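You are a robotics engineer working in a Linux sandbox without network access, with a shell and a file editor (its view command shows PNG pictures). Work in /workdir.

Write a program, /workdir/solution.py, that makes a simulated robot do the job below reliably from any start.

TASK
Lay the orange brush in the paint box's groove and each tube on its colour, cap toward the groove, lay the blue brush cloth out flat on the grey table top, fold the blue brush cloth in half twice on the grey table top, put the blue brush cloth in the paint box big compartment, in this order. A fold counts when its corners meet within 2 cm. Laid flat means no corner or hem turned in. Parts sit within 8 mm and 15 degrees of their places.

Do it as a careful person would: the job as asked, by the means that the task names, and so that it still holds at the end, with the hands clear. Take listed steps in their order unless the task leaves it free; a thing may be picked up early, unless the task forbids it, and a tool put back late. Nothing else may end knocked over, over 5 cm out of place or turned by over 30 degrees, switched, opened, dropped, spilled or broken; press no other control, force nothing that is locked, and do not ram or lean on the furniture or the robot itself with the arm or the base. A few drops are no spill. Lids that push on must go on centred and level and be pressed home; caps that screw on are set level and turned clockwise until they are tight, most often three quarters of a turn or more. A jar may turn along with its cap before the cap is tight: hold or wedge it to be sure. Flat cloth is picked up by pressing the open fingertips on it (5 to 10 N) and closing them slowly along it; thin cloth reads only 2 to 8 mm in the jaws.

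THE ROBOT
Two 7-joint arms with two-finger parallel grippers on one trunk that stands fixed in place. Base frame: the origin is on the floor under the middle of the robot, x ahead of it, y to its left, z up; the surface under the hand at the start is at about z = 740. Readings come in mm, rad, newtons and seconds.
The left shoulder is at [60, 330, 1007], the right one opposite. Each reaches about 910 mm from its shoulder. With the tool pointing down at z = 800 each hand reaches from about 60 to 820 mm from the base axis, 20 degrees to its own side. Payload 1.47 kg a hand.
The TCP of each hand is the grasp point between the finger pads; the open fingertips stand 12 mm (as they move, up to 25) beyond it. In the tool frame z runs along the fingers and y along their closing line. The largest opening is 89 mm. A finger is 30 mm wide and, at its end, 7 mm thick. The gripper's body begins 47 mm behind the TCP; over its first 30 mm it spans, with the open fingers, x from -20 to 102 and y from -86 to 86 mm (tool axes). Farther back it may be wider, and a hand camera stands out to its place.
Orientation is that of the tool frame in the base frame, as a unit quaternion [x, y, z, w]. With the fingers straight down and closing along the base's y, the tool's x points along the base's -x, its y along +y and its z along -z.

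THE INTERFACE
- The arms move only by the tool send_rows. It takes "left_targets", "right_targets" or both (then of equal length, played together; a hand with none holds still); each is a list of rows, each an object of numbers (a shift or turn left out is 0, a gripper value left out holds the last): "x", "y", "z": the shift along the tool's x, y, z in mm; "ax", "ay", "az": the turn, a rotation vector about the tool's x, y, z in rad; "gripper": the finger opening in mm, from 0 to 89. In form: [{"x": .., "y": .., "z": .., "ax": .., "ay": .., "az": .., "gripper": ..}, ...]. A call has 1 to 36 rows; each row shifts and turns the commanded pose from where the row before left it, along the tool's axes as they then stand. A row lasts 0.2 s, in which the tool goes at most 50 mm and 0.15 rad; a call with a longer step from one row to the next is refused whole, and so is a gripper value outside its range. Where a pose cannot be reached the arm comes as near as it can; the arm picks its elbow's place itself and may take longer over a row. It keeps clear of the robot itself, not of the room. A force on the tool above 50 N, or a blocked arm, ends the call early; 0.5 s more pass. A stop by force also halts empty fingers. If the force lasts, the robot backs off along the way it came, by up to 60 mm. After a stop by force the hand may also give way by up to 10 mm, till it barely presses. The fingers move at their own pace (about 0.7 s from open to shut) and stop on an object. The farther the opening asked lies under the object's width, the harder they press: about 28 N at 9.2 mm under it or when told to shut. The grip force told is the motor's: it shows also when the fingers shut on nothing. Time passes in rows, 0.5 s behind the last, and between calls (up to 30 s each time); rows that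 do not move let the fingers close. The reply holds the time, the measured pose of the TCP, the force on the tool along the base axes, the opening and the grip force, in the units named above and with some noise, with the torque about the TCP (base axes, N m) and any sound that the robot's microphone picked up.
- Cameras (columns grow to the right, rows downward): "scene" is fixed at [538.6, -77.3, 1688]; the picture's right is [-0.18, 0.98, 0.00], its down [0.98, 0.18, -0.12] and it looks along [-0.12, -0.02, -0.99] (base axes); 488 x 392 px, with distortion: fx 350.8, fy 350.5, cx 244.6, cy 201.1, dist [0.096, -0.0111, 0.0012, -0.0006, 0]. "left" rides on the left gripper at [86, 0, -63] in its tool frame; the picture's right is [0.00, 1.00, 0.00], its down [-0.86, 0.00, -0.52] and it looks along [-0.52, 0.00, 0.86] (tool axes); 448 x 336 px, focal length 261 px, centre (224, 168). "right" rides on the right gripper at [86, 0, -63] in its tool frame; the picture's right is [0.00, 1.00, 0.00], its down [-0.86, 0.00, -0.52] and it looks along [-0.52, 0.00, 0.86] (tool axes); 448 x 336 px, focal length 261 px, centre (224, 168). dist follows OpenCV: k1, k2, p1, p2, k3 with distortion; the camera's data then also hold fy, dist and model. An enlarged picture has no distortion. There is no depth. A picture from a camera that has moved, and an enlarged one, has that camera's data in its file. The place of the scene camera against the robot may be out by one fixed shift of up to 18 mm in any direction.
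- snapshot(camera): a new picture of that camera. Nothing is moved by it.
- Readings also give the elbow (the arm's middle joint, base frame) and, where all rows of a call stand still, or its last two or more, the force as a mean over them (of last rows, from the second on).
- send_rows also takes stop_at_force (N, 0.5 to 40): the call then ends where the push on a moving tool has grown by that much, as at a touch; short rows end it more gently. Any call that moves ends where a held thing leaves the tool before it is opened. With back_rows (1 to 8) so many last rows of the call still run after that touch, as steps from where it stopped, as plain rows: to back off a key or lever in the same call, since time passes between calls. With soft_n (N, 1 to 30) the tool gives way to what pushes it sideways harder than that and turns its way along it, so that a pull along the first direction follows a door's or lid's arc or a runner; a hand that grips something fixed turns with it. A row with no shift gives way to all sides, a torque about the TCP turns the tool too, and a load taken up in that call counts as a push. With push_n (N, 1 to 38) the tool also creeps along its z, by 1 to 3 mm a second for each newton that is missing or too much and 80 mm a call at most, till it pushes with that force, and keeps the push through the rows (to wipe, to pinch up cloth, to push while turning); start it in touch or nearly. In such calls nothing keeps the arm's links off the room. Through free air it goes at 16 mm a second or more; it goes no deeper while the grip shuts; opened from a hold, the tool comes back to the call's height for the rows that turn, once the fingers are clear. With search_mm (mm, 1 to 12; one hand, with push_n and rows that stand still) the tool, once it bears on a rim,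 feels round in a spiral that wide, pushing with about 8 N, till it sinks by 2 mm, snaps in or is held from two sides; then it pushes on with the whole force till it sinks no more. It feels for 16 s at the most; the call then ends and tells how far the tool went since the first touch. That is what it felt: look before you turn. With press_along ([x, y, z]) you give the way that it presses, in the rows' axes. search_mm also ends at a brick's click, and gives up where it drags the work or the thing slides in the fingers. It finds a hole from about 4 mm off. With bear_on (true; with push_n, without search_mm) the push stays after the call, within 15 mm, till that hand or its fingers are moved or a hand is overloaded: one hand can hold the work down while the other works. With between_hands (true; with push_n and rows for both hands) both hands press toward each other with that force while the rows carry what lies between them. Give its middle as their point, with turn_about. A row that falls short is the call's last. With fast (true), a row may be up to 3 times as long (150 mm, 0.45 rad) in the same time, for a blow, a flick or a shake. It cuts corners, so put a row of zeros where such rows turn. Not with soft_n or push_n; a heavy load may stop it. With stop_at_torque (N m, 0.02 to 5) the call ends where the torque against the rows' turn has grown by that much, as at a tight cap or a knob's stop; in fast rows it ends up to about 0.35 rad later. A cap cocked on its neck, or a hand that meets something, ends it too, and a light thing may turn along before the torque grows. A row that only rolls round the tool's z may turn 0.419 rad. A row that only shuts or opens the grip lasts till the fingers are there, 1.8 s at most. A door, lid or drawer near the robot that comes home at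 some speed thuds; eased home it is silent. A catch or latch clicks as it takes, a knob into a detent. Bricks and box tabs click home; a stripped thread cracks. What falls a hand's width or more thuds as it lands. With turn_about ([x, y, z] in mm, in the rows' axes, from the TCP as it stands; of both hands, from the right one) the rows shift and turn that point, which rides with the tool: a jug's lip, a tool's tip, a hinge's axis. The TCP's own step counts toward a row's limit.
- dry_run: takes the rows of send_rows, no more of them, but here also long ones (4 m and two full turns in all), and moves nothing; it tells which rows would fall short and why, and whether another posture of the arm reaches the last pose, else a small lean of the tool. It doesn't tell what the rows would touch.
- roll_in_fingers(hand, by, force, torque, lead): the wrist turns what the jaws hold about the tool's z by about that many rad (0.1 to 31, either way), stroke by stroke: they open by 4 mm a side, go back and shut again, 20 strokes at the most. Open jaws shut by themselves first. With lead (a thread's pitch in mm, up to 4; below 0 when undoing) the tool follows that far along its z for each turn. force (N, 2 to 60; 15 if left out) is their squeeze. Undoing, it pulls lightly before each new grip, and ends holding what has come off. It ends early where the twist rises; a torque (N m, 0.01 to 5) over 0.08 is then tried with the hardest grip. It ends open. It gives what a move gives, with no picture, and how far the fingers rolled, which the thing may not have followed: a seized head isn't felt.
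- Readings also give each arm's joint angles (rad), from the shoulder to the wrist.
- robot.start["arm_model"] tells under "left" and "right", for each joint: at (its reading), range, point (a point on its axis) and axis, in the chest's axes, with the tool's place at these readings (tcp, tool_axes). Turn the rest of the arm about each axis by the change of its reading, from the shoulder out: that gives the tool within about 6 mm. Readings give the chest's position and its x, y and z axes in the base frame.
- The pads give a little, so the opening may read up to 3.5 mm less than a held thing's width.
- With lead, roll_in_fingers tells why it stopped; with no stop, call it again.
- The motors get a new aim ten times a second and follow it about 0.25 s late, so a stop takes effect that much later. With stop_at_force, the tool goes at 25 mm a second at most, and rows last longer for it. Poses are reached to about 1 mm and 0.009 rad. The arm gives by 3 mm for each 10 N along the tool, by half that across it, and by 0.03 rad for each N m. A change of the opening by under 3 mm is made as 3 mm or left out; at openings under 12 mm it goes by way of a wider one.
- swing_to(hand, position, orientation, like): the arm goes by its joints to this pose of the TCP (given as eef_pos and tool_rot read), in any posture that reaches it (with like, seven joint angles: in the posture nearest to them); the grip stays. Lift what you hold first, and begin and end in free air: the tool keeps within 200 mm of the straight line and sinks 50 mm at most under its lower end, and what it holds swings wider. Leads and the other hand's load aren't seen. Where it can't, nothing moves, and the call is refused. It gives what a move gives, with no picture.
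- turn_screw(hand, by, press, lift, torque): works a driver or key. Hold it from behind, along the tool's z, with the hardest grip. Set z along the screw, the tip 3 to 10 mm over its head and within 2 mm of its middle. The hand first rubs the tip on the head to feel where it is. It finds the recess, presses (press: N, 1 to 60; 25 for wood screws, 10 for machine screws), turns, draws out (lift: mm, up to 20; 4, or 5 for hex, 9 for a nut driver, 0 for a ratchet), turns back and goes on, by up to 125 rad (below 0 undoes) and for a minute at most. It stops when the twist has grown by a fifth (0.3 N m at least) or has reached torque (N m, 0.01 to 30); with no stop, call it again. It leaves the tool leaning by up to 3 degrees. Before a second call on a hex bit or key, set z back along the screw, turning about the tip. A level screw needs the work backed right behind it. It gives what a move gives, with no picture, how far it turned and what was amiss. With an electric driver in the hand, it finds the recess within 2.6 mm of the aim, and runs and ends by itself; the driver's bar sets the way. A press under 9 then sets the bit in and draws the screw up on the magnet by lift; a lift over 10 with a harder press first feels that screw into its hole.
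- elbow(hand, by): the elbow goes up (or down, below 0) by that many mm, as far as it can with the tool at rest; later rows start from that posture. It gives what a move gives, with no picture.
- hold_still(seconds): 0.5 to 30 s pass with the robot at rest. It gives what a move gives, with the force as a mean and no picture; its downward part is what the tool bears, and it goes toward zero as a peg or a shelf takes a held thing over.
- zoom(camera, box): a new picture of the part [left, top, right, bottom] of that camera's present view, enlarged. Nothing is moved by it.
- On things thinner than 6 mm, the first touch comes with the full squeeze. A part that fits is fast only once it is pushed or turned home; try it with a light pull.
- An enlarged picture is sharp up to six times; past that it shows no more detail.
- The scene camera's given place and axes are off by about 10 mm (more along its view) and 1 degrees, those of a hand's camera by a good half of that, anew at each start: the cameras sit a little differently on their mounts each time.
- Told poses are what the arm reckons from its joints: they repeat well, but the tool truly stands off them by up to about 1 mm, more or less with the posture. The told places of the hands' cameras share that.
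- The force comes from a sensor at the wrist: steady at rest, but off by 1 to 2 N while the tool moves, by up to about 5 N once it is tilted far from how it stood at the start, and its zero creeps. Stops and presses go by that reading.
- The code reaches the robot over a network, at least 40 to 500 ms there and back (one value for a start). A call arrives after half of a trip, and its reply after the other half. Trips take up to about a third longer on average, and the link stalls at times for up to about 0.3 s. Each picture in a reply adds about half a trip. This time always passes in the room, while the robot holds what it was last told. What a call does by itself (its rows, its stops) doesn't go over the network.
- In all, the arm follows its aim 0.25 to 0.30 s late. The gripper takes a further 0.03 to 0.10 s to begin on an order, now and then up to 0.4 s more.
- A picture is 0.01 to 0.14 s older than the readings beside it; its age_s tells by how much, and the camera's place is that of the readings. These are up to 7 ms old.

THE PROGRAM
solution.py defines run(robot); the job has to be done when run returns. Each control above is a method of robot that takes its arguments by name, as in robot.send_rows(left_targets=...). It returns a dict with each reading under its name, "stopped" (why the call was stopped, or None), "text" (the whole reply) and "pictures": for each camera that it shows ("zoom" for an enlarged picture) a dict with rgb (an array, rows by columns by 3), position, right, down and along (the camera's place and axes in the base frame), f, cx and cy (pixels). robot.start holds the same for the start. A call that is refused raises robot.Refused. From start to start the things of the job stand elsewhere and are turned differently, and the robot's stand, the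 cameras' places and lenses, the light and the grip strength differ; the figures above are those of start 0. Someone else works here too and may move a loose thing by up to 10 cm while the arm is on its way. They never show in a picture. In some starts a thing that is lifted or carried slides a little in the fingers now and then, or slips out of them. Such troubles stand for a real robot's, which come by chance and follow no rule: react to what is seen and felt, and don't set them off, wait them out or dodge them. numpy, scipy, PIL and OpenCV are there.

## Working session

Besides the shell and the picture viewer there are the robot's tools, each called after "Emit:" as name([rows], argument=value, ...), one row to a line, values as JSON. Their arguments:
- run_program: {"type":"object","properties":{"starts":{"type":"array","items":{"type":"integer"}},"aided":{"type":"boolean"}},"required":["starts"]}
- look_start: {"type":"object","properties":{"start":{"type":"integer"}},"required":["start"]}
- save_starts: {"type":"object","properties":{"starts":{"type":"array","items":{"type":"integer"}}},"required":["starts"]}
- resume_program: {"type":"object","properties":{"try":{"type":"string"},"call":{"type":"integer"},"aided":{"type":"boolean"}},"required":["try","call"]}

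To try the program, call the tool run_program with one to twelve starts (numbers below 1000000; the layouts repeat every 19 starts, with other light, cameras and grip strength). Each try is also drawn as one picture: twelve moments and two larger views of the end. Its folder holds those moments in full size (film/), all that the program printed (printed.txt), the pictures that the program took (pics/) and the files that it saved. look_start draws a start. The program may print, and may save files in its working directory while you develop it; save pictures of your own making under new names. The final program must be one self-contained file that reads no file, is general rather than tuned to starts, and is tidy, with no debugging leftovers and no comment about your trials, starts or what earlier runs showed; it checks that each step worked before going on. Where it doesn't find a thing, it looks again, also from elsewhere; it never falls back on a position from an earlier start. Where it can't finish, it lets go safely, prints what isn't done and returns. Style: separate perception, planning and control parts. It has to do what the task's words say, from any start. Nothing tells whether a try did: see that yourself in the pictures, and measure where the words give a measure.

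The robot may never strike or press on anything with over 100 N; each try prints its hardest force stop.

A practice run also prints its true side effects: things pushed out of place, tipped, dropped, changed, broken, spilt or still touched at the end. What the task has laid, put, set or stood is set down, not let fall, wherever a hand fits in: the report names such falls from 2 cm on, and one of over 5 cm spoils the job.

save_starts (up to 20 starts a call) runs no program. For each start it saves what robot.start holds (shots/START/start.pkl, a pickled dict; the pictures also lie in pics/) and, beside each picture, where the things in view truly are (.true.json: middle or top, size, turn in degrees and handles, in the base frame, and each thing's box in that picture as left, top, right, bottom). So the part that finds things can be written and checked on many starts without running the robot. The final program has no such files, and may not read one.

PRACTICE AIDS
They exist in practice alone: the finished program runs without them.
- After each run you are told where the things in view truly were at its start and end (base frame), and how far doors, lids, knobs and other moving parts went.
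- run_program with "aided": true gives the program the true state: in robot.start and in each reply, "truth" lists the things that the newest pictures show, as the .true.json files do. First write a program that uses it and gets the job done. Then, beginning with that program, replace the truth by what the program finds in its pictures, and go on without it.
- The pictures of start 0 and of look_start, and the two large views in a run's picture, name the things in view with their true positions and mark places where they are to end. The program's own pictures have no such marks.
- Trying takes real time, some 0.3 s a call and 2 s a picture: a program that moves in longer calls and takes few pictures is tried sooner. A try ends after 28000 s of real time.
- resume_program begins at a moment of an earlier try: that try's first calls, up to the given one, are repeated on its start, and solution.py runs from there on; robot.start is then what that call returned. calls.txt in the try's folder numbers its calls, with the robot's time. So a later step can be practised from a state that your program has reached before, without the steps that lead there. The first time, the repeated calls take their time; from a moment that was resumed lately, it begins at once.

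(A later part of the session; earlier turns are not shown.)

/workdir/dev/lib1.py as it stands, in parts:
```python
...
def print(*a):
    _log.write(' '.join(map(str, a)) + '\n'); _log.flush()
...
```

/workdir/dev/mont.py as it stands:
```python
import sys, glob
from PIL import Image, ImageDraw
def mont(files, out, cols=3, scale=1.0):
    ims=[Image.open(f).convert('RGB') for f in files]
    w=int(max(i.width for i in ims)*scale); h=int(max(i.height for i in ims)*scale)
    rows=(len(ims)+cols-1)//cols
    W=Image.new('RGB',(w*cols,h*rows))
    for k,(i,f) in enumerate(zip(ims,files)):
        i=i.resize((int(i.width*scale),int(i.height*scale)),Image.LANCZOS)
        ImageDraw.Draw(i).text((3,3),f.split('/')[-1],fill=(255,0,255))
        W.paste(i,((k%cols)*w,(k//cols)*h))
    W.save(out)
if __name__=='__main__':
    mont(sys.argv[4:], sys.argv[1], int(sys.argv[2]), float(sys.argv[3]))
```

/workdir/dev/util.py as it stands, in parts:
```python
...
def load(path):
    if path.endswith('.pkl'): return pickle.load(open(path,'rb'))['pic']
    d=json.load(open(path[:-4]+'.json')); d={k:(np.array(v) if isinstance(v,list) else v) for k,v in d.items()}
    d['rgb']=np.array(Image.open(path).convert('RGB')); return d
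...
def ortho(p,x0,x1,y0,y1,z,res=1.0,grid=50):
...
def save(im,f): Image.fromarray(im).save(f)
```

```bash
cd /workdir && ls runs/013_start3 | head -100 && python dev/mont.py v/a.png 3 1.0 start0/pics/000_scene.png start0/pics/000_left.png start0/pics/000_right.png && cat start0/pics/000_scene.json && python -c "
import pickle
d=pickle.load(open('shots/3/start.pkl','rb'));print(d.keys());print({k:(v if k!='rgb' else v.shape) for k,v in d['pictures']['scene'].items()})
import glob
f=sorted(glob.glob('runs/013_start3/p*cal.pkl'))[0]
D=pickle.load(open(f,'rb'))
print({k:(v if k!='rgb' else v.shape) for k,v in D['pic'].items()})
for t in D['truth']: print(t)
"
```

```text
calls.txt
film
film.png
log.txt
p002_left_cal.pkl
p004_left_cal.pkl
p006_left_cal.pkl
p008_right_cal.pkl
p010_right_cal.pkl
p012_scene_cal.pkl
p013_scene_box.pkl
p014_scene_cloth.pkl
p015_scene_cloth.pkl
p021_scene_slid.pkl
p023_scene_parts.pkl
p025_left_parts.pkl
p026_scene_next.pkl
p028_left_brush_over.pkl
p033_left_brush_held.pkl
p035_left_brush_above.pkl
p039_left_brush_done.pkl
p040_scene_next.pkl
p041_scene_next.pkl
p043_left_black_over.pkl
p048_left_black_above.pkl
p052_left_black_done.pkl
p053_scene_next.pkl
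p055_left_white_over.pkl
p060_left_white_above.pkl
p064_left_white_done.pkl
p065_scene_next.pkl
p067_left_blue_over.pkl
p072_left_blue_above.pkl
p076_left_blue_done.pkl
p077_scene_next.pkl
p079_left_yellow_over.pkl
p084_left_yellow_above.pkl
p088_left_yellow_done.pkl
p089_scene_next.pkl
p091_left_green_over.pkl
p096_left_green_above.pkl
p100_left_green_done.pkl
p101_scene_next.pkl
p103_left_red_over.pkl
p108_left_red_above.pkl
p112_left_red_done.pkl
p114_left_all.pkl
p116_scene_all.pkl
p117_scene_before.pkl
p123_scene_flat.pkl
p125_scene_flat.pkl
p126_scene_flat.pkl
p131_scene_held.pkl
p133_left_mid.pkl
p134_right_mid.pkl
p135_scene_mid.pkl
p137_left_end.pkl
p138_right_end.pkl
p140_scene_fold1.pkl
p142_left_c1.pkl
p143_right_c1.pkl
p145_scene_fold1.pkl
p146_scene_fold1.pkl
p151_scene_held.pkl
p153_right_mid.pkl
p154_scene_mid.pkl
p156_right_end.pkl
p158_scene_fold2.pkl
p160_right_c2.pkl
p162_scene_fold2.pkl
p163_scene_fold2.pkl
p168_left_lifted.pkl
p170_left_dragged.pkl
p173_left_in.pkl
p175_left_c3.pkl
p177_scene_in.pkl
p178_scene_in.pkl
pics
printed.txt
solution.py
{"position": [538.6, -77.3, 1688.0], "right": [-0.1789, 0.9839, 0.0], "down": [0.9768, 0.1776, -0.1195], "along": [-0.1176, -0.0214, -0.9928], "f": 350.8, "cx": 244.6, "cy": 201.1, "fy": 350.5, "dist": [0.096, -0.0111, 0.0012, -0.0006, 0], "model": "radial", "age_s": 0.065}dict_keys(['stopped', 'text', 'time_s', 'left_eef_pos', 'left_tool_rot', 'left_wrist_force', 'left_ft_torque', 'left_opening', 'left_finger_force', 'left_joint angles', 'left_elbow', 'right_eef_pos', 'right_tool_rot', 'right_wrist_force', 'right_ft_torque', 'right_opening', 'right_finger_force', 'right_joint angles', 'right_elbow', 'chest position', 'chest axes', 'pictures', 'arm_model'])
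{'position': array([ 640.2,   80.1, 1687.2]), 'right': array([-0.1035,  0.9946,  0.    ]), 'down': array([ 0.968 ,  0.1007, -0.23  ]), 'along': array([-0.2287, -0.0238, -0.9732]), 'f': 357.0, 'cx': 244.6, 'cy': 201.1, 'fy': 356.7, 'dist': array([ 0.096 , -0.0111,  0.0012, -0.0006,  0.    ]), 'model': 'radial', 'age_s': 0.077, 'rgb': (392, 488, 3)}
{'position': array([453.1, 229.1, 992.3]), 'right': array([-0.0044, -1.    , -0.0011]), 'down': array([-0.8543,  0.0032,  0.5197]), 'along': array([-0.5197,  0.0033, -0.8543]), 'f': 260.8, 'cx': 224.0, 'cy': 168.0, 'age_s': 0.026, 'rgb': (336, 448, 3)}
{'name': 'white small tube', 'centre': [548.0, 296.0, 754.0], 'size': [106.0, 35.0, 25.0], 'yaw': -90.0, 'tilt': 7, 'foot_top_z': [734.0, 773.0]}
{'name': 'yellow small tube', 'centre': [444.0, 164.0, 754.0], 'size': [106.0, 35.0, 25.0], 'yaw': 90.0, 'tilt': 7, 'foot_top_z': [734.0, 773.0]}
{'name': 'red small tube', 'centre': [548.0, 164.0, 754.0], 'size': [106.0, 35.0, 25.0], 'yaw': 90.0, 'tilt': 7, 'foot_top_z': [734.0, 773.0]}
{'name': 'green small tube', 'centre': [444.0, 296.0, 754.0], 'size': [106.0, 35.0, 25.0], 'yaw': -90.0, 'tilt': 7, 'foot_top_z': [734.0, 773.0]}
{'name': 'blue small tube', 'centre': [496.0, 164.0, 754.0], 'size': [106.0, 35.0, 25.0], 'yaw': 90.0, 'tilt': 7, 'foot_top_z': [734.0, 773.0]}
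{'name': 'black small tube', 'centre': [496.0, 296.0, 754.0], 'size': [106.0, 35.0, 25.0], 'yaw': -90.0, 'tilt': 7, 'foot_top_z': [734.0, 773.0]}
{'name': 'orange brush', 'centre': [589.0, 230.0, 752.0], 'size': [207.0, 13.0, 12.0], 'yaw': -90.0, 'tilt': 0, 'foot_top_z': [746.0, 758.0]}
{'name': 'blue brush cloth', 'centre': [763.0, 214.0, 745.0], 'corners': [[576.0, 348.0, 747.0], [597.0, 60.0, 741.0], [928.0, 82.0, 741.0], [923.0, 381.0, 741.0]], 'top_z': 774.0, 'own_corners': [[576.0, 348.0, 747.0], [597.0, 60.0, 741.0], [928.0, 82.0, 741.0], [923.0, 381.0, 741.0]], 'lies_open': 0.99}
{'name': 'grey table top', 'top': [573.0, -220.0, 740.0], 'size': [1210.0, 705.0], 'yaw': 90.0}
{'name': 'paint box big compartment', 'top': [512.0, 230.0, 746.0], 'size': [258.0, 196.0], 'yaw': -90.0}
{'name': 'paint box', 'centre': [438.0, 230.0, 753.0], 'size': [270.0, 356.0, 26.0], 'yaw': -90.0, 'tilt': 0, 'foot_top_z': [740.0, 766.0]}
{'name': 'folded t-shirt', 'centre': [385.0, -643.0, 771.0], 'size': [215.0, 244.0, 21.0], 'yaw': -89.0, 'tilt': 0, 'foot_top_z': [761.0, 781.0]}
{'name': 'canvas key', 'centre': [389.0, 469.0, 759.0], 'size': [18.0, 50.0, 5.0], 'yaw': -180.0, 'tilt': 0, 'foot_top_z': [757.0, 762.0]}
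{'name': 'canvas key', 'centre': [337.0, 469.0, 759.0], 'size': [18.0, 50.0, 5.0], 'yaw': -180.0, 'tilt': 0, 'foot_top_z': [757.0, 762.0]}
{'name': 'folded t-shirt', 'centre': [393.0, -638.0, 750.0], 'size': [215.0, 244.0, 21.0], 'yaw': -91.0, 'tilt': 0, 'foot_top_z': [738.0, 762.0]}
{'name': 'canvas key', 'centre': [441.0, 469.0, 759.0], 'size': [18.0, 50.0, 5.0], 'yaw': -180.0, 'tilt': 0, 'foot_top_z': [757.0, 762.0]}
```

View /workdir/v/a.png

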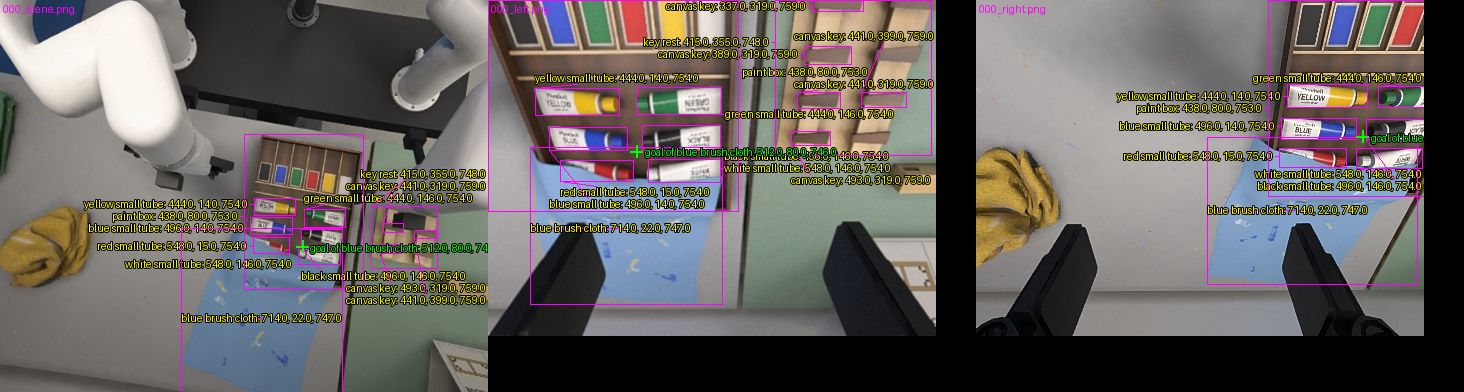

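```bash
cd /workdir && cat > /tmp/o.py <<'E'
import sys,glob; sys.path.insert(0,'dev')
from util import *
ims=[]
for st,tags in ((3,['p002_left_cal','p025_left_parts','p114_left_all']),(12,None),(9,None)):
    d=f'runs/013_start{st}'
    fs=[sorted(glob.glob(d+'/p*left_cal.pkl'))[0],sorted(glob.glob(d+'/p*left_parts.pkl'))[0],sorted(glob.glob(d+'/p*left_all.pkl'))[0]]
    for f in fs:
        D=pickle.load(open(f,'rb')); y0=[t for t in D['truth'] if t['name']=='paint box big compartment'][0]['top'][1]
        ims.append(ortho(D['pic'],230,650,y0-200,y0+200,750,1.0,0))
save(np.vstack([np.hstack(ims[i:i+3]) for i in range(0,9,3)]),'v/a.png')
E
python /tmp/o.py; grep -h "slid" runs/017_start*/log.txt | cut -c1-260
```

```text
[6] CLOTH slid {'centre': [834.0, -26.0, 728.0], 'top_z': 749.0, 'own_corners': [[655.0, 121.0, 741.0], [672.0, -180.0, 741.0], [933.0, -164.0, 645.0], [934.0, 134.0, 664.0]], 'lies_open': 0.8}
[6] CLOTH slid {'centre': [833.0, 90.0, 729.0], 'top_z': 748.0, 'own_corners': [[675.0, 256.0, 741.0], [652.0, -47.0, 741.0], [937.0, -66.0, 662.0], [932.0, 234.0, 649.0]], 'lies_open': 0.8}
[6] CLOTH slid {'centre': [811.0, 103.0, 746.0], 'top_z': 783.0, 'own_corners': [[639.0, 233.0, 741.0], [677.0, -64.0, 741.0], [935.0, -23.0, 741.0], [918.0, 274.0, 741.0]], 'lies_open': 0.78}
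[6] CLOTH slid {'centre': [829.0, 71.0, 729.0], 'top_z': 746.0, 'own_corners': [[667.0, 229.0, 741.0], [649.0, -67.0, 741.0], [943.0, -75.0, 667.0], [932.0, 215.0, 652.0]], 'lies_open': 0.79}
[6] CLOTH slid {'centre': [809.0, 83.0, 746.0], 'top_z': 779.0, 'own_corners': [[660.0, 223.0, 741.0], [679.0, -81.0, 741.0], [949.0, -36.0, 738.0], [896.0, 260.0, 741.0]], 'lies_open': 0.75}
[6] CLOTH slid {'centre': [837.0, 89.0, 727.0], 'top_z': 749.0, 'own_corners': [[674.0, 252.0, 741.0], [661.0, -52.0, 741.0], [931.0, -63.0, 651.0], [933.0, 237.0, 647.0]], 'lies_open': 0.79}
[6] CLOTH slid {'centre': [839.0, 68.0, 726.0], 'top_z': 749.0, 'own_corners': [[671.0, 226.0, 741.0], [668.0, -78.0, 741.0], [934.0, -80.0, 646.0], [934.0, 221.0, 649.0]], 'lies_open': 0.78}
[6] CLOTH slid {'centre': [831.0, 86.0, 729.0], 'top_z': 748.0, 'own_corners': [[660.0, 238.0, 741.0], [660.0, -65.0, 741.0], [935.0, -52.0, 652.0], [936.0, 243.0, 662.0]], 'lies_open': 0.81}
[6] CLOTH slid {'centre': [808.0, 105.0, 744.0], 'top_z': 767.0, 'own_corners': [[660.0, 254.0, 741.0], [666.0, -48.0, 741.0], [949.0, 0.0, 713.0], [892.0, 279.0, 741.0]], 'lies_open': 0.78}
[6] CLOTH slid {'centre': [810.0, 76.0, 745.0], 'top_z': 776.0, 'own_corners': [[652.0, 214.0, 741.0], [680.0, -86.0, 741.0], [949.0, -52.0, 738.0], [906.0, 248.0, 741.0]], 'lies_open': 0.76}
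[6] CLOTH slid {'centre': [830.0, 68.0, 730.0], 'top_z': 749.0, 'own_corners': [[670.0, 223.0, 741.0], [649.0, -71.0, 741.0], [947.0, -76.0, 669.0], [931.0, 214.0, 651.0]], 'lies_open': 0.78}
[6] CLOTH slid {'centre': [836.0, 86.0, 727.0], 'top_z': 748.0, 'own_corners': [[675.0, 247.0, 741.0], [661.0, -56.0, 741.0], [929.0, -63.0, 651.0], [933.0, 235.0, 649.0]], 'lies_open': 0.78}
```

View /workdir/v/a.png

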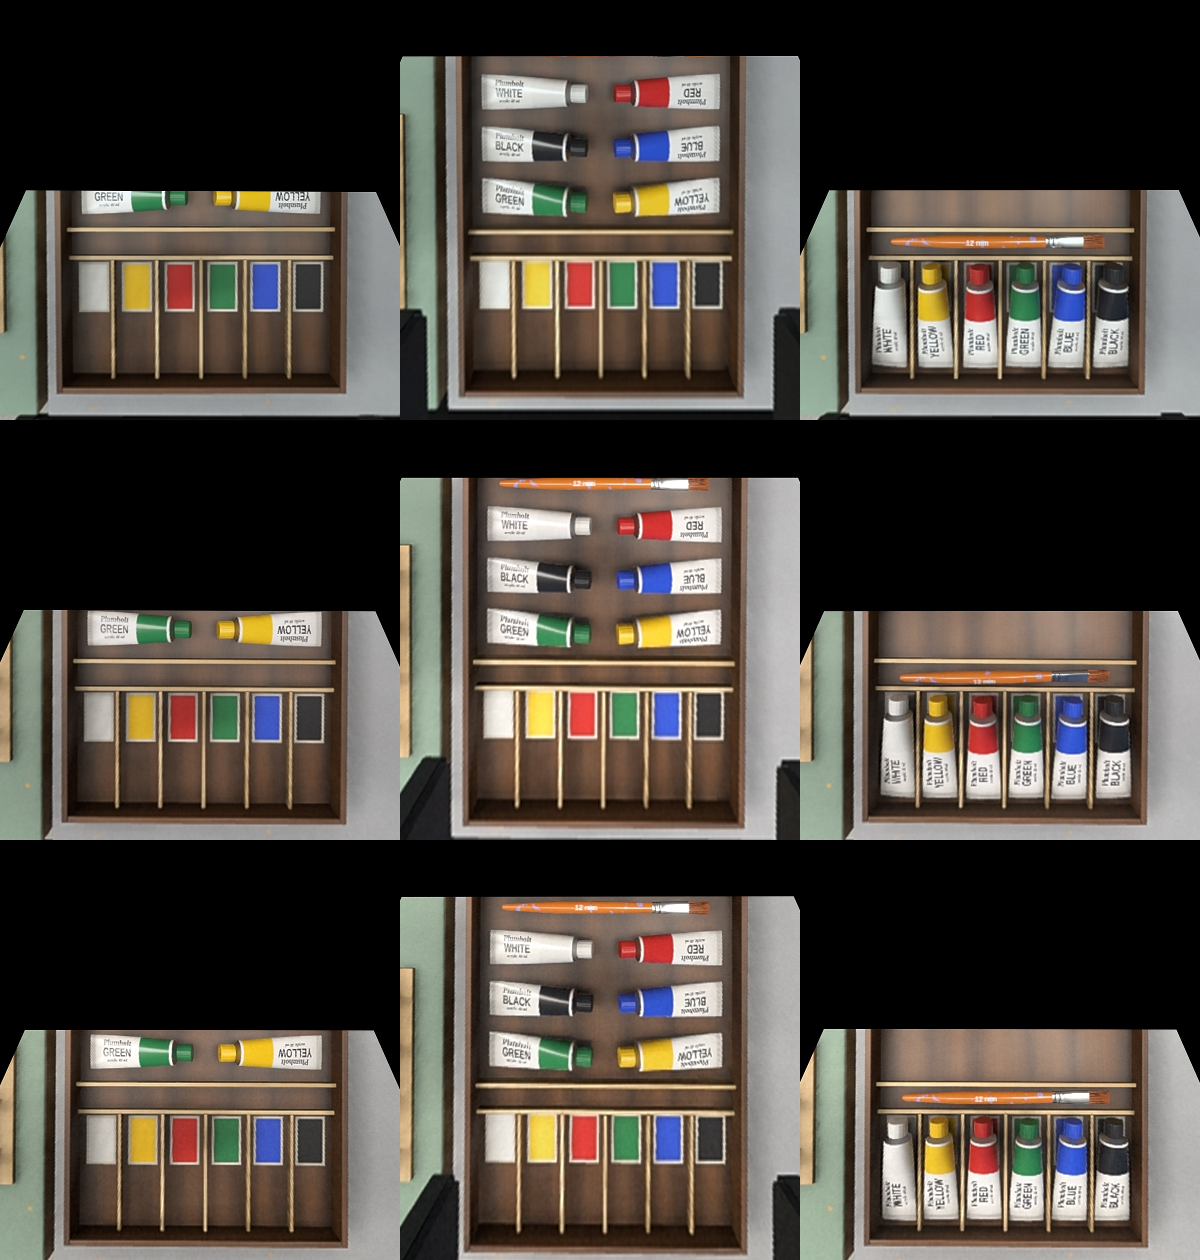

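```bash
mkdir -p /workdir/src && cd /workdir && cat > src/a_head.py <<'E'
"""Pack a paint box: brush and tubes to their places, then the cloth laid flat, folded twice and put in.

The file has five parts: the models of the things, perception, planning, control, and the job that ties them.
Lengths are in mm, angles in rad, and places in the robot's base frame unless a frame is named.
"""
import math
from functools import cached_property

import cv2
import numpy as np
from scipy import ndimage, optimize
from scipy.spatial.transform import Rotation

PI = math.pi

# ======================================================================================================================
# Models
# ======================================================================================================================

TABLE_Z = 740.0

# The robot.
HANDS = ("left", "right")
SIDE = {"left": 1, "right": -1}
SHOULDER = {"left": np.array([60.0, 330.0, 1007.0]), "right": np.array([60.0, -330.0, 1007.0])}
CAMERA_IN_TOOL = np.array([86.0, 0.0, -63.0])
CAMERA_LEAN = math.atan2(0.52, 0.86)
OPEN = 89.0

# The paint box. Its frame has u pointing from the tube slots to the big compartment, and v to the left of that.
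BOX_HALF = np.array([178.0, 135.0])
BOX_WALL = 6.0
FLOOR_Z = TABLE_Z + 6.0
RIB_Z = FLOOR_Z + 8.0
RIM_Z = TABLE_Z + 26.0
STRIP_U = (-52.5, -25.5)
GROOVE_U = -39.0
SLOT_U = -113.0
SLOT_V = (np.arange(6) - 2.5) * 43.5
DIVIDER_V = (np.arange(5) - 2.0) * 43.5
LABEL_U = -81.0
LABEL_HALF = np.array([22.8, 13.3])
COMPARTMENT_U = 74.0
COMPARTMENT_HALF = np.array([98.0, 129.0])

# A tube's frame has its first axis toward the cap; the brush's has it toward the bristles.
BRUSH = "brush"
COLOURS = ("red", "blue", "green", "yellow", "white", "black")
TUBE_HALF = 53.0
TUBE_Z = FLOOR_Z + 8.0
BRUSH_HALF = 103.5
BRUSH_Z = FLOOR_Z + 6.0
CLOTH_SIDES = (363.0, 303.0)


def tube_half_width(s):
    return np.interp(s, (-53, -47, 28, 31, 36, 37, 53), (17.5, 17.5, 12.8, 12.5, 10.0, 9.0, 9.0))


def brush_half_width(s):
    return np.interp(s, (-103.5, -60, 0, 50, 103.5), (2.5, 5.0, 6.5, 5.5, 6.5))


def unit(v):
    v = np.asarray(v, float)
    return v / (np.linalg.norm(v) + 1e-12)


def heading(angle):
    return np.array([math.cos(angle), math.sin(angle)])


def angle_of(v):
    return math.atan2(v[1], v[0])


def left_of(v):
    return np.array([-v[1], v[0]])


def wrap(angle, period=2 * PI):
    return (angle + period / 2) % period - period / 2


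def distance(a, b):
    return float(np.linalg.norm(np.asarray(a) - np.asarray(b)))


def at(xy, z):
    """Points of the plane, lifted to a height."""
    xy = np.asarray(xy, float)[..., :2]
    return np.concatenate([xy, np.broadcast_to(z, xy.shape[:-1])[..., None]], -1)


def grid(first, second):
    return np.stack(np.meshgrid(first, second, indexing="ij"), -1).reshape(-1, 2).astype(float)


class Place:
    """Where a thing lies: its middle and the heading of its first axis."""

    def __init__(self, xy, yaw):
        self.xy = np.array(xy, float)
        self.yaw = float(yaw)

    @property
    def axes(self):
        return np.array([heading(self.yaw), heading(self.yaw + PI / 2)])

    def to_base(self, points):
        out = np.array(points, float)
        out[..., :2] = out[..., :2] @ self.axes + self.xy
        return out

    def to_own(self, points):
        return (np.asarray(points, float)[..., :2] - self.xy) @ self.axes.T

    def moved(self, along, across, turn=0.0):
        return Place(self.to_base((along, across)), self.yaw + turn)

    def near(self, other, mm, rad, period=2 * PI):
        return distance(self.xy, other.xy) <= mm and abs(wrap(self.yaw - other.yaw, period)) <= rad


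E
cat > src/b_view.py <<'E'
# ======================================================================================================================
# Perception
# ======================================================================================================================

# Hue and its tolerance in degrees, and the saturation at which the colour begins to count and counts fully.
HUES = {
    "red": (358, 14, 0.45, 0.6),
    "orange": (22, 12, 0.58, 0.72),
    "yellow": (48, 12, 0.45, 0.6),
    "green": (143, 30, 0.3, 0.5),
    "blue": (229, 18, 0.45, 0.6),
}


def ramp(values, low, high):
    return np.clip((values - low) / (high - low), 0.0, 1.0)


def grey_balance(pic):
    """Channel gains that make the commonest pale, nearly neutral colour of a picture (the table top) grey."""
    rgb = cv2.blur(pic["rgb"].astype(np.float32), (5, 5)).reshape(-1, 3)
    rgb = rgb[(rgb.min(1) > 70) & (rgb.max(1) < 245)]
    tint = np.log(rgb[:, [0, 2]] / rgb[:, [1]])
    counts, reds, blues = np.histogram2d(*tint.T, bins=40, range=[(-0.2, 0.2)] * 2)
    i, j = np.unravel_index(ndimage.gaussian_filter(counts, 1.5).argmax(), counts.shape)
    return np.exp([-reds[i:i + 2].mean(), 0.0, -blues[j:j + 2].mean()])


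class View:
    """A picture with its camera. The mount is the camera's error in its own axes: a shift and a rotation vector."""

    def __init__(self, camera, pic, mount, balance):
        self.camera = camera
        self.pic = pic
        self.rgb = pic["rgb"].astype(np.float32) * np.float32(balance)
        self.layers = {}
        self.set_mount(mount)

    def set_mount(self, mount):
        told = np.array([self.pic["right"], self.pic["down"], self.pic["along"]], float)
        self.position = np.asarray(self.pic["position"], float) + mount[:3] @ told
        self.axes = Rotation.from_rotvec(mount[3:]).as_matrix() @ told

    def project(self, points):
        """Array indices (column, row) of points; those behind or far beside the camera land outside the picture."""
        local = (np.asarray(points, float) - self.position) @ self.axes.T
        depth = np.maximum(local[..., 2], 1e-3)
        x, y = np.clip(local[..., 0] / depth, -2, 2), np.clip(local[..., 1] / depth, -2, 2)
        if "dist" in self.pic:
            k1, k2, p1, p2, k3 = self.pic["dist"]
            r = x * x + y * y
            k = 1 + r * (k1 + r * (k2 + r * k3))
            x, y = x * k + 2 * p1 * x * y + p2 * (r + 2 * x * x), y * k + p1 * (r + 2 * y * y) + 2 * p2 * x * y
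        f = self.pic["f"]
        return np.stack([self.pic["cx"] + f * x, self.pic["cy"] + self.pic.get("fy", f) * y], -1) - 0.5

    def sees(self, points, margin=1.0):
        pixels = self.project(points)
        return np.all((pixels >= margin) & (pixels <= np.array(self.rgb.shape[1::-1]) - 1 - margin), -1)

    @cached_property
    def hsv(self):
        return cv2.split(cv2.cvtColor(cv2.GaussianBlur(self.rgb, (0, 0), 0.6), cv2.COLOR_RGB2HSV))

    def layer(self, name):
        """One number a pixel: log brightness for "pale" and "bright", else how well it has that colour, 0 to 1."""
        if name not in self.layers:
            self.layers[name] = self._make_layer(name).astype(np.float32)
        return self.layers[name]

    def _make_layer(self, name):
        if name == "pale":
            return np.log(self.rgb.min(2) + 20)
        if name == "bright":
            return np.log(self.rgb.max(2) + 20)
        hue, saturation, value = self.hsv
        if name == "white":
            return ramp(-saturation, -0.2, -0.1) * ramp(value, 90, 140)
        if name == "black":
            return ramp(-value, -110, -70) * ramp(-(self.rgb[..., 0] - self.rgb[..., 2]), -14, -5) * ramp(-saturation, -0.6, -0.4)
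        if name == "cloth":
            return ramp(-abs(hue - 211), -22, -14) * ramp(saturation, 0.06, 0.3) * ramp(-saturation, -0.62, -0.52) * ramp(value, 45, 70)
        middle, tolerance, low, high = HUES[name]
        return ramp(-abs(wrap(hue - middle, 360)), -1.4 * tolerance, -0.7 * tolerance) * ramp(saturation, low, high) * ramp(value, 25, 50)

    def sample(self, name, points):
        pixels = self.project(points)
        return ndimage.map_coordinates(self.layer(name), [pixels[..., 1], pixels[..., 0]], order=1, mode="nearest")


class Chart:
    """A square raster on a level plane, with rows along x and columns along y."""

    def __init__(self, centre, half, z, step):
        self.step = step
        self.origin = np.asarray(centre, float) - half
        steps = np.arange(0, 2 * half + step / 2, step)
        self.points = at(self.origin + grid(steps, steps), z).reshape(len(steps), len(steps), 3)

    def xy(self, cells):
        return self.origin + np.asarray(cells, float) * self.step


class Pattern:
    """What a thing looks like, as terms (layer, points high in it, points low in it, full contrast) in its frame."""

    def __init__(self, z, terms):
        self.z = z
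        self.terms = terms

    def contrasts(self, view, place):
        out = []
        for name, high, low, full in self.terms:
            values = view.sample(name, place.to_base(np.vstack([high, low])))
            out.append((values[:len(high)].mean() - (values[len(high):].mean() if len(low) else 0.0)) / full)
        return np.array(out)

    def score(self, view, place):
        return float(np.prod(np.clip(self.contrasts(view, place), 0.0, 1.0)))

    def candidates(self, view, centre, half, yaws, step, count=4):
        """The best few places on a raster round the centre, well apart from one another."""
        radius = math.ceil(max(np.linalg.norm(np.vstack(t[1:3])[:, :2], axis=1).max() for t in self.terms) / step) + 1
        chart = Chart(centre, half + radius * step, self.z, step)
        maps = {t[0]: cv2.GaussianBlur(view.sample(t[0], chart.points), (0, 0), 0.7) for t in self.terms}
        inner = np.s_[radius:-radius, radius:-radius]
        scores = np.ones((len(yaws),) + chart.points[inner].shape[:2], np.float32) * view.sees(chart.points[inner])
        for k, yaw in enumerate(yaws):
            for name, high, low, full in self.terms:
                kernel = np.zeros((2 * radius + 1,) * 2, np.float32)
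                for points, sign in ((high, 1.0), (low, -1.0)):
                    cells = np.rint(Place((0, 0), yaw).to_base(points[:, :2]) / step).astype(int) + radius
                    np.add.at(kernel, tuple(cells.T), sign / full / max(len(points), 1))
                scores[k] *= np.clip(cv2.filter2D(maps[name], -1, kernel)[inner], 0.0, 1.3)
        found = []
        while len(found) < count and scores.max() > 0:
            k, i, j = np.unravel_index(scores.argmax(), scores.shape)
            found.append(Place(chart.points[inner][i, j, :2], yaws[k]))
            alike = abs(wrap(np.asarray(yaws) - yaws[k])) < 0.5
            scores[alike, max(i - 8, 0):i + 9, max(j - 8, 0):j + 9] = 0
        return found

    def refine(self, view, place, lever=40.0):
        def cost(p):
            return -np.prod(np.maximum(self.contrasts(view, place.moved(p[0], p[1], p[2] / lever)), 0.02))

        simplex = np.vstack([np.zeros(3), 2.0 * np.eye(3)])
        p = optimize.minimize(cost, simplex[0], method="Nelder-Mead", options={"initial_simplex": simplex, "xatol": 0.1, "fatol": 1.0}).x
        return place.moved(p[0], p[1], p[2] / lever)

    def find(self, view, centre, half, yaws, step):
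        """Refined candidates with their scores, the best first."""
        places = [self.refine(view, place) for place in self.candidates(view, centre, half, yaws, step)]
        return sorted(((self.score(view, place), place) for place in places), key=lambda found: -found[0])


def turns(step_degrees, middle=0.0, spread=PI):
    return middle + np.arange(-spread, spread - 1e-6, math.radians(step_degrees))


NO_POINTS = np.zeros((0, 3))


# ---- The box ----

def rib_lines():
    """Points on the pale strips and dividers, and the direction across each."""
    strips = at(grid(STRIP_U, np.arange(-118, 119, 9.44)), RIB_Z - 2.0)
    dividers = at(grid(np.arange(-155, -60, 9.0), DIVIDER_V), RIB_Z - 2.0)
    return np.vstack([strips, dividers]), np.array([(1.0, 0, 0)] * len(strips) + [(0, 1.0, 0)] * len(dividers))


def label_lines():
    """Points on the pale borders of the colour labels, and the direction across each."""
    sides = grid(LABEL_U + np.linspace(-17, 17, 5), np.r_[SLOT_V - LABEL_HALF[1], SLOT_V + LABEL_HALF[1]])
    ends = grid([LABEL_U - LABEL_HALF[0]], (SLOT_V[:, None] + np.linspace(-8, 8, 5)).ravel())
    return at(np.vstack([sides, ends]), FLOOR_Z), np.array([(0, 1.0, 0)] * len(sides) + [(1.0, 0, 0)] * len(ends))


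def box_pattern():
    points, across = rib_lines()
    strip = across[:, 0] > 0
    beside = [np.vstack([points[k] + 5.5 * across[k], points[k] - 5.5 * across[k]]) for k in (strip, ~strip)]

    def rim(out):
        u, v = BOX_HALF + out
        return at(np.vstack([grid([-u], np.arange(-120, 121, 20)), grid(np.arange(-170, 61, 20), [-v, v])]), RIM_Z)

    return Pattern(RIB_Z, [("pale", points[strip], beside[0], 0.25), ("pale", points[~strip], beside[1], 0.1), ("pale", rim(12), rim(-6), 0.5)])


BOX_PATTERN = box_pattern()


def ridge_points(view, box, lines, reach):
    """Of the given box lines, those seen within reach: (points, across, pixels where the line was seen)."""
    points, across = lines
    offsets = np.arange(-reach - 3.0, reach + 3.01, 0.25)
    track = box.to_base(points[:, None] + offsets[:, None] * across[:, None])
    profiles = np.exp(view.sample("pale", track))
    ridge = -ndimage.gaussian_filter1d(profiles, 5.0, order=2, mode="nearest")[:, 12:-12] / profiles.mean(1, keepdims=True)
    best = ridge.argmax(1)
    rows = np.arange(len(points))
    good = view.sees(track).all(1) & (ridge[rows, best] > 0.002) & (best > 0) & (best < ridge.shape[1] - 1)
    return points[good], across[good], view.project(track[rows, best + 12])[good]


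def ridge_errors(view, box, seen):
    """How far, in mm across the lines, the model stands from where the lines were seen."""
    points, across, pixels = seen
    here = view.project(box.to_base(points))
    step = view.project(box.to_base(points + across)) - here
    tangent = view.project(box.to_base(points + across[:, [1, 0, 2]])) - here
    normal = tangent[:, ::-1] * (1, -1)
    return ((pixels - here) * normal).sum(1) / (step * normal).sum(1)


def fit_box(view, box):
    """The box fitted to its ribs from a close guess, or None if too few of them are there."""
    lines = rib_lines()
    for reach in (5.0, 2.5):
        seen = ridge_points(view, box, lines, reach)
        if len(seen[0]) < 20:
            return None
        fit = optimize.least_squares(lambda p: np.r_[ridge_errors(view, box.moved(p[0], p[1], p[2] / 100), seen), 0.05 * p], np.zeros(3), loss="cauchy", f_scale=0.6)
        box = box.moved(fit.x[0], fit.x[1], fit.x[2] / 100)
    close = abs(ridge_errors(view, box, seen)) < 1.5
    shown = view.sees(box.to_base(lines[0]), 8).sum()
    return box if close.sum() >= 0.45 * shown and min((seen[1][close] > 0).sum(0)[:2]) >= 8 else None


def find_box(view, centre, half, yaws):
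    found = BOX_PATTERN.find(view, centre, half, yaws, 3.0)
    return found[0][1] if found and found[0][0] > 0.2 else None


def calibrate(views, boxes):
    """From views of the box, each with the place that it shows, the box's true place and each camera's mount."""
    cameras = sorted({view.camera for view in views})
    spread = np.concatenate([np.repeat((10.0, 0.017) if camera == "scene" else (4.0, 0.008), 3) for camera in cameras])
    lines = [np.vstack(pair) for pair in zip(rib_lines(), label_lines())]
    start = boxes[0]

    def unpack(p):
        mounts = dict(zip(cameras, (p[3:] * spread).reshape(-1, 6)))
        for view in views:
            view.set_mount(mounts[view.camera])
        return start.moved(p[0], p[1], p[2] / 100), mounts

    def errors(p):
        box = unpack(p)[0]
        return np.concatenate([ridge_errors(view, box, s) for view, s in zip(views, seen)] + [p[3:]])

    p = np.zeros(3 + len(spread))
    for reach in (4.0, 3.0, 2.0):
        seen = [ridge_points(view, box, lines, reach) for view, box in zip(views, boxes)]
        p = optimize.least_squares(errors, p, loss="soft_l1", f_scale=0.5).x
        boxes = [unpack(p)[0]] * len(views)
    box, mounts = unpack(p)
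    return box, mounts, max(float(np.median(abs(ridge_errors(view, box, s)))) if len(s[0]) > 30 else np.inf for view, s in zip(views, seen))


def read_labels(view, box):
    """The slot of each colour, or None if some label is not plain to see."""
    patch = grid(LABEL_U + np.linspace(-14, 14, 5), np.linspace(-6, 6, 3))
    points = np.array([box.to_base(at(patch + (0, v), FLOOR_Z)) for v in SLOT_V])
    match = np.array([view.sample(colour, points).mean(1) for colour in COLOURS])
    rows, slots = optimize.linear_sum_assignment(-match)
    return dict(zip(COLOURS, slots.tolist())) if np.sort(match[rows, slots])[1] > 0.3 else None


E
cat > dev/calt.py <<'E'
import sys,glob,pickle,time
exec(open('src/a_head.py').read()+open('src/b_view.py').read())
np.set_printoptions(precision=2,suppress=True,linewidth=200)
out={}
for d in sorted(glob.glob('runs/01[13]_start*')):
    fs=sorted(glob.glob(d+'/p*_cal.pkl'))
    if not fs: continue
    Ds=[pickle.load(open(f,'rb')) for f in fs]; cams=[f.split('/')[-1].split('_')[1] for f in fs]
    y0=[t for t in Ds[-1]['truth'] if t['name']=='paint box big compartment'][0]['top'][1]
    st=int(d.split('start')[1]); S=pickle.load(open(f'shots/{st}/start.pkl','rb'))
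    bal={c:grey_balance(S['pictures'][c]) for c in S['pictures']}
    V=[View(c,D['pic'],np.zeros(6),bal[c]) for c,D in zip(cams,Ds)]
    t=time.time(); b0=find_box(V[-1],(560,0),450,turns(3)); t1=time.time()-t
    if b0 is None: print(d,'no box'); continue
    B=[find_box(v,b0.xy,50,turns(2,b0.yaw,0.12)) for v in V]
    if None in B: print(d,B); continue
    sc=[round(BOX_PATTERN.score(v,b),2) for v,b in zip(V,B)]
    t=time.time(); box,m,res=calibrate(V,B)
    print(d,'coarse',b0.xy-(438,y0),sc,f'{t1:.1f}s','box',box.xy-(438,y0),f'{math.degrees(box.yaw):.2f} res {res:.2f} {time.time()-t:.1f}s',m['left'][:3],np.degrees(m['left'][3:]),read_labels(V[0],box))
    out[d]=(m,bal,y0)
pickle.dump(out,open('v/cal.pkl','wb'))
E
python dev/calt.py
```

```text
runs/011_start0 coarse [-15.33 -27.62] [1.0, 1.0, 1.0, 0.76, 0.86, 1.0] 2.8s box [-1.29 -1.71] -1.26 res 0.56 0.5s [2.59 3.58 4.89] [ 0.16  1.15 -1.41] {'red': 3, 'blue': 1, 'green': 2, 'yellow': 4, 'white': 5, 'black': 0}
runs/011_start3 coarse [12.01 22.63] [1.0, 1.0, 1.0, 0.53, 0.65, 1.0] 2.6s box [-0.77  0.91] 0.76 res 0.66 0.8s [-0.62  2.26  5.58] [ 1.13 -0.19  0.54] {'red': 3, 'blue': 1, 'green': 2, 'yellow': 4, 'white': 5, 'black': 0}
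runs/011_start5 coarse [-20.09  27.15] [1.0, 1.0, 1.0, 0.92, 0.87, 1.0] 2.6s box [-0.33 -0.46] -0.91 res 0.69 0.7s [ 4.21 -1.19  3.4 ] [-0.24  0.49 -1.73] {'red': 3, 'blue': 1, 'green': 2, 'yellow': 4, 'white': 5, 'black': 0}
runs/013_start0 coarse [-15.33 -27.62] [1.0, 1.0, 1.0, 0.76, 0.85, 1.0] 2.7s box [-1.3  -1.71] -1.27 res 0.54 0.5s [2.63 3.5  4.95] [ 0.18  1.15 -1.42] {'red': 3, 'blue': 1, 'green': 2, 'yellow': 4, 'white': 5, 'black': 0}
runs/013_start10 coarse [-26.68  13.94] [0.66, 0.97, 1.0, 0.63, 0.89, 1.0] 2.6s box [0.1  1.11] 0.78 res 0.70 1.1s [ 6.35  2.67 -4.31] [ 0.6  -0.28  0.76] {'red': 3, 'blue': 1, 'green': 2, 'yellow': 4, 'white': 5, 'black': 0}
runs/013_start12 coarse [-9.55 11.54] [0.55, 1.0, 1.0, 0.81, 1.0, 1.0] 2.7s box [-0.82  0.93] 0.03 res 0.62 0.4s [-3.12 -3.18 -4.33] [0.44 0.19 0.44] {'red': 3, 'blue': 1, 'green': 2, 'yellow': 4, 'white': 5, 'black': 0}
runs/013_start15 coarse [-8.25  8.42] [0.29, 0.57, 0.96, 0.59, 0.41, 1.0] 2.5s box [-2.29 -1.14] -0.51 res 0.73 0.8s [  3.12 -21.6   -4.71] [ 2.77 -0.41 -0.19] {'red': 3, 'blue': 1, 'green': 2, 'yellow': 4, 'white': 5, 'black': 0}
runs/013_start3 coarse [12.02 22.64] [1.0, 1.0, 1.0, 0.54, 0.65, 1.0] 2.5s box [-0.74  1.1 ] 0.90 res 0.66 0.8s [-0.74  2.36  5.58] [ 1.11 -0.24  0.67] {'red': 3, 'blue': 1, 'green': 2, 'yellow': 4, 'white': 5, 'black': 0}
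runs/013_start4 coarse [ 0.07 -4.57] [0.65, 0.53, 1.0, 0.44, 0.51, 0.79] 2.5s box [-3.42 -3.31] -4.17 res 0.72 0.7s [-5.39 -6.6   5.08] [ 2.03 -0.4  -5.19] {'red': 3, 'blue': 1, 'green': 2, 'yellow': 4, 'white': 5, 'black': 0}
runs/013_start7 coarse [-4.72  7.67] [1.0, 1.0, 1.0, 0.69, 0.82, 1.0] 2.3s box [-0.97  0.35] 0.23 res 0.62 0.5s [-4.69  0.4   1.85] [ 0.27 -0.06  0.16] {'red': 3, 'blue': 1, 'green': 2, 'yellow': 4, 'white': 5, 'black': 0}
runs/013_start9 coarse [-28.46  22.94] [0.38, 1.0, 0.98, 1.0, 1.0, 1.0] 2.3s box [0.24 0.67] 0.10 res 0.51 0.5s [-4.68 -2.88 -7.51] [-0.32  0.14  0.46] {'red': 3, 'blue': 1, 'green': 2, 'yellow': 4, 'white': 5, 'black': 0}
```

```bash
cd /workdir && cat > /tmp/r.py <<'E'
import sys,glob,pickle,time
exec(open('src/a_head.py').read()+open('src/b_view.py').read())
from PIL import Image
np.set_printoptions(precision=2,suppress=True,linewidth=200)
M=pickle.load(open('v/cal.pkl','rb'))
ims=[]
for d in ['runs/013_start7','runs/013_start15']:
    m,bal,y0=M[d]
    fs=sorted(glob.glob(d+'/p*_cal.pkl'))
    Ds=[pickle.load(open(f,'rb')) for f in fs]; cams=[f.split('/')[-1].split('_')[1] for f in fs]
    for c,D in list(zip(cams,Ds))[:3]:
        v=View(c,D['pic'],np.zeros(6),bal[c]); b=find_box(v,(438,y0),50,turns(2,0,0.12))
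        lines = [np.vstack(pair) for pair in zip(rib_lines(), label_lines())]
        s=ridge_points(v,b,lines,4)
        im=cv2.resize(D['pic']['rgb'],None,fx=2,fy=2,interpolation=cv2.INTER_CUBIC)
        for q in s[2]: cv2.circle(im,tuple(np.rint(q*2+0.5).astype(int).tolist()),1,(255,0,255),-1)
        for q in v.project(b.to_base(lines[0])): im[tuple(np.clip(np.rint(q*2+0.5).astype(int)[::-1],0,[671,895]))]=(0,255,0)
        ims.append(im[:500,150:750])
Image.fromarray(np.vstack([np.hstack(ims[:3]),np.hstack(ims[3:])])).save('v/a.png')
E
python /tmp/r.py
```

```text
Traceback (most recent call last):
  File "/tmp/r.py", line 14, in <module>
    s=ridge_points(v,b,lines,4)
  File "<string>", line 323, in ridge_points
AttributeError: 'NoneType' object has no attribute 'to_base'
```

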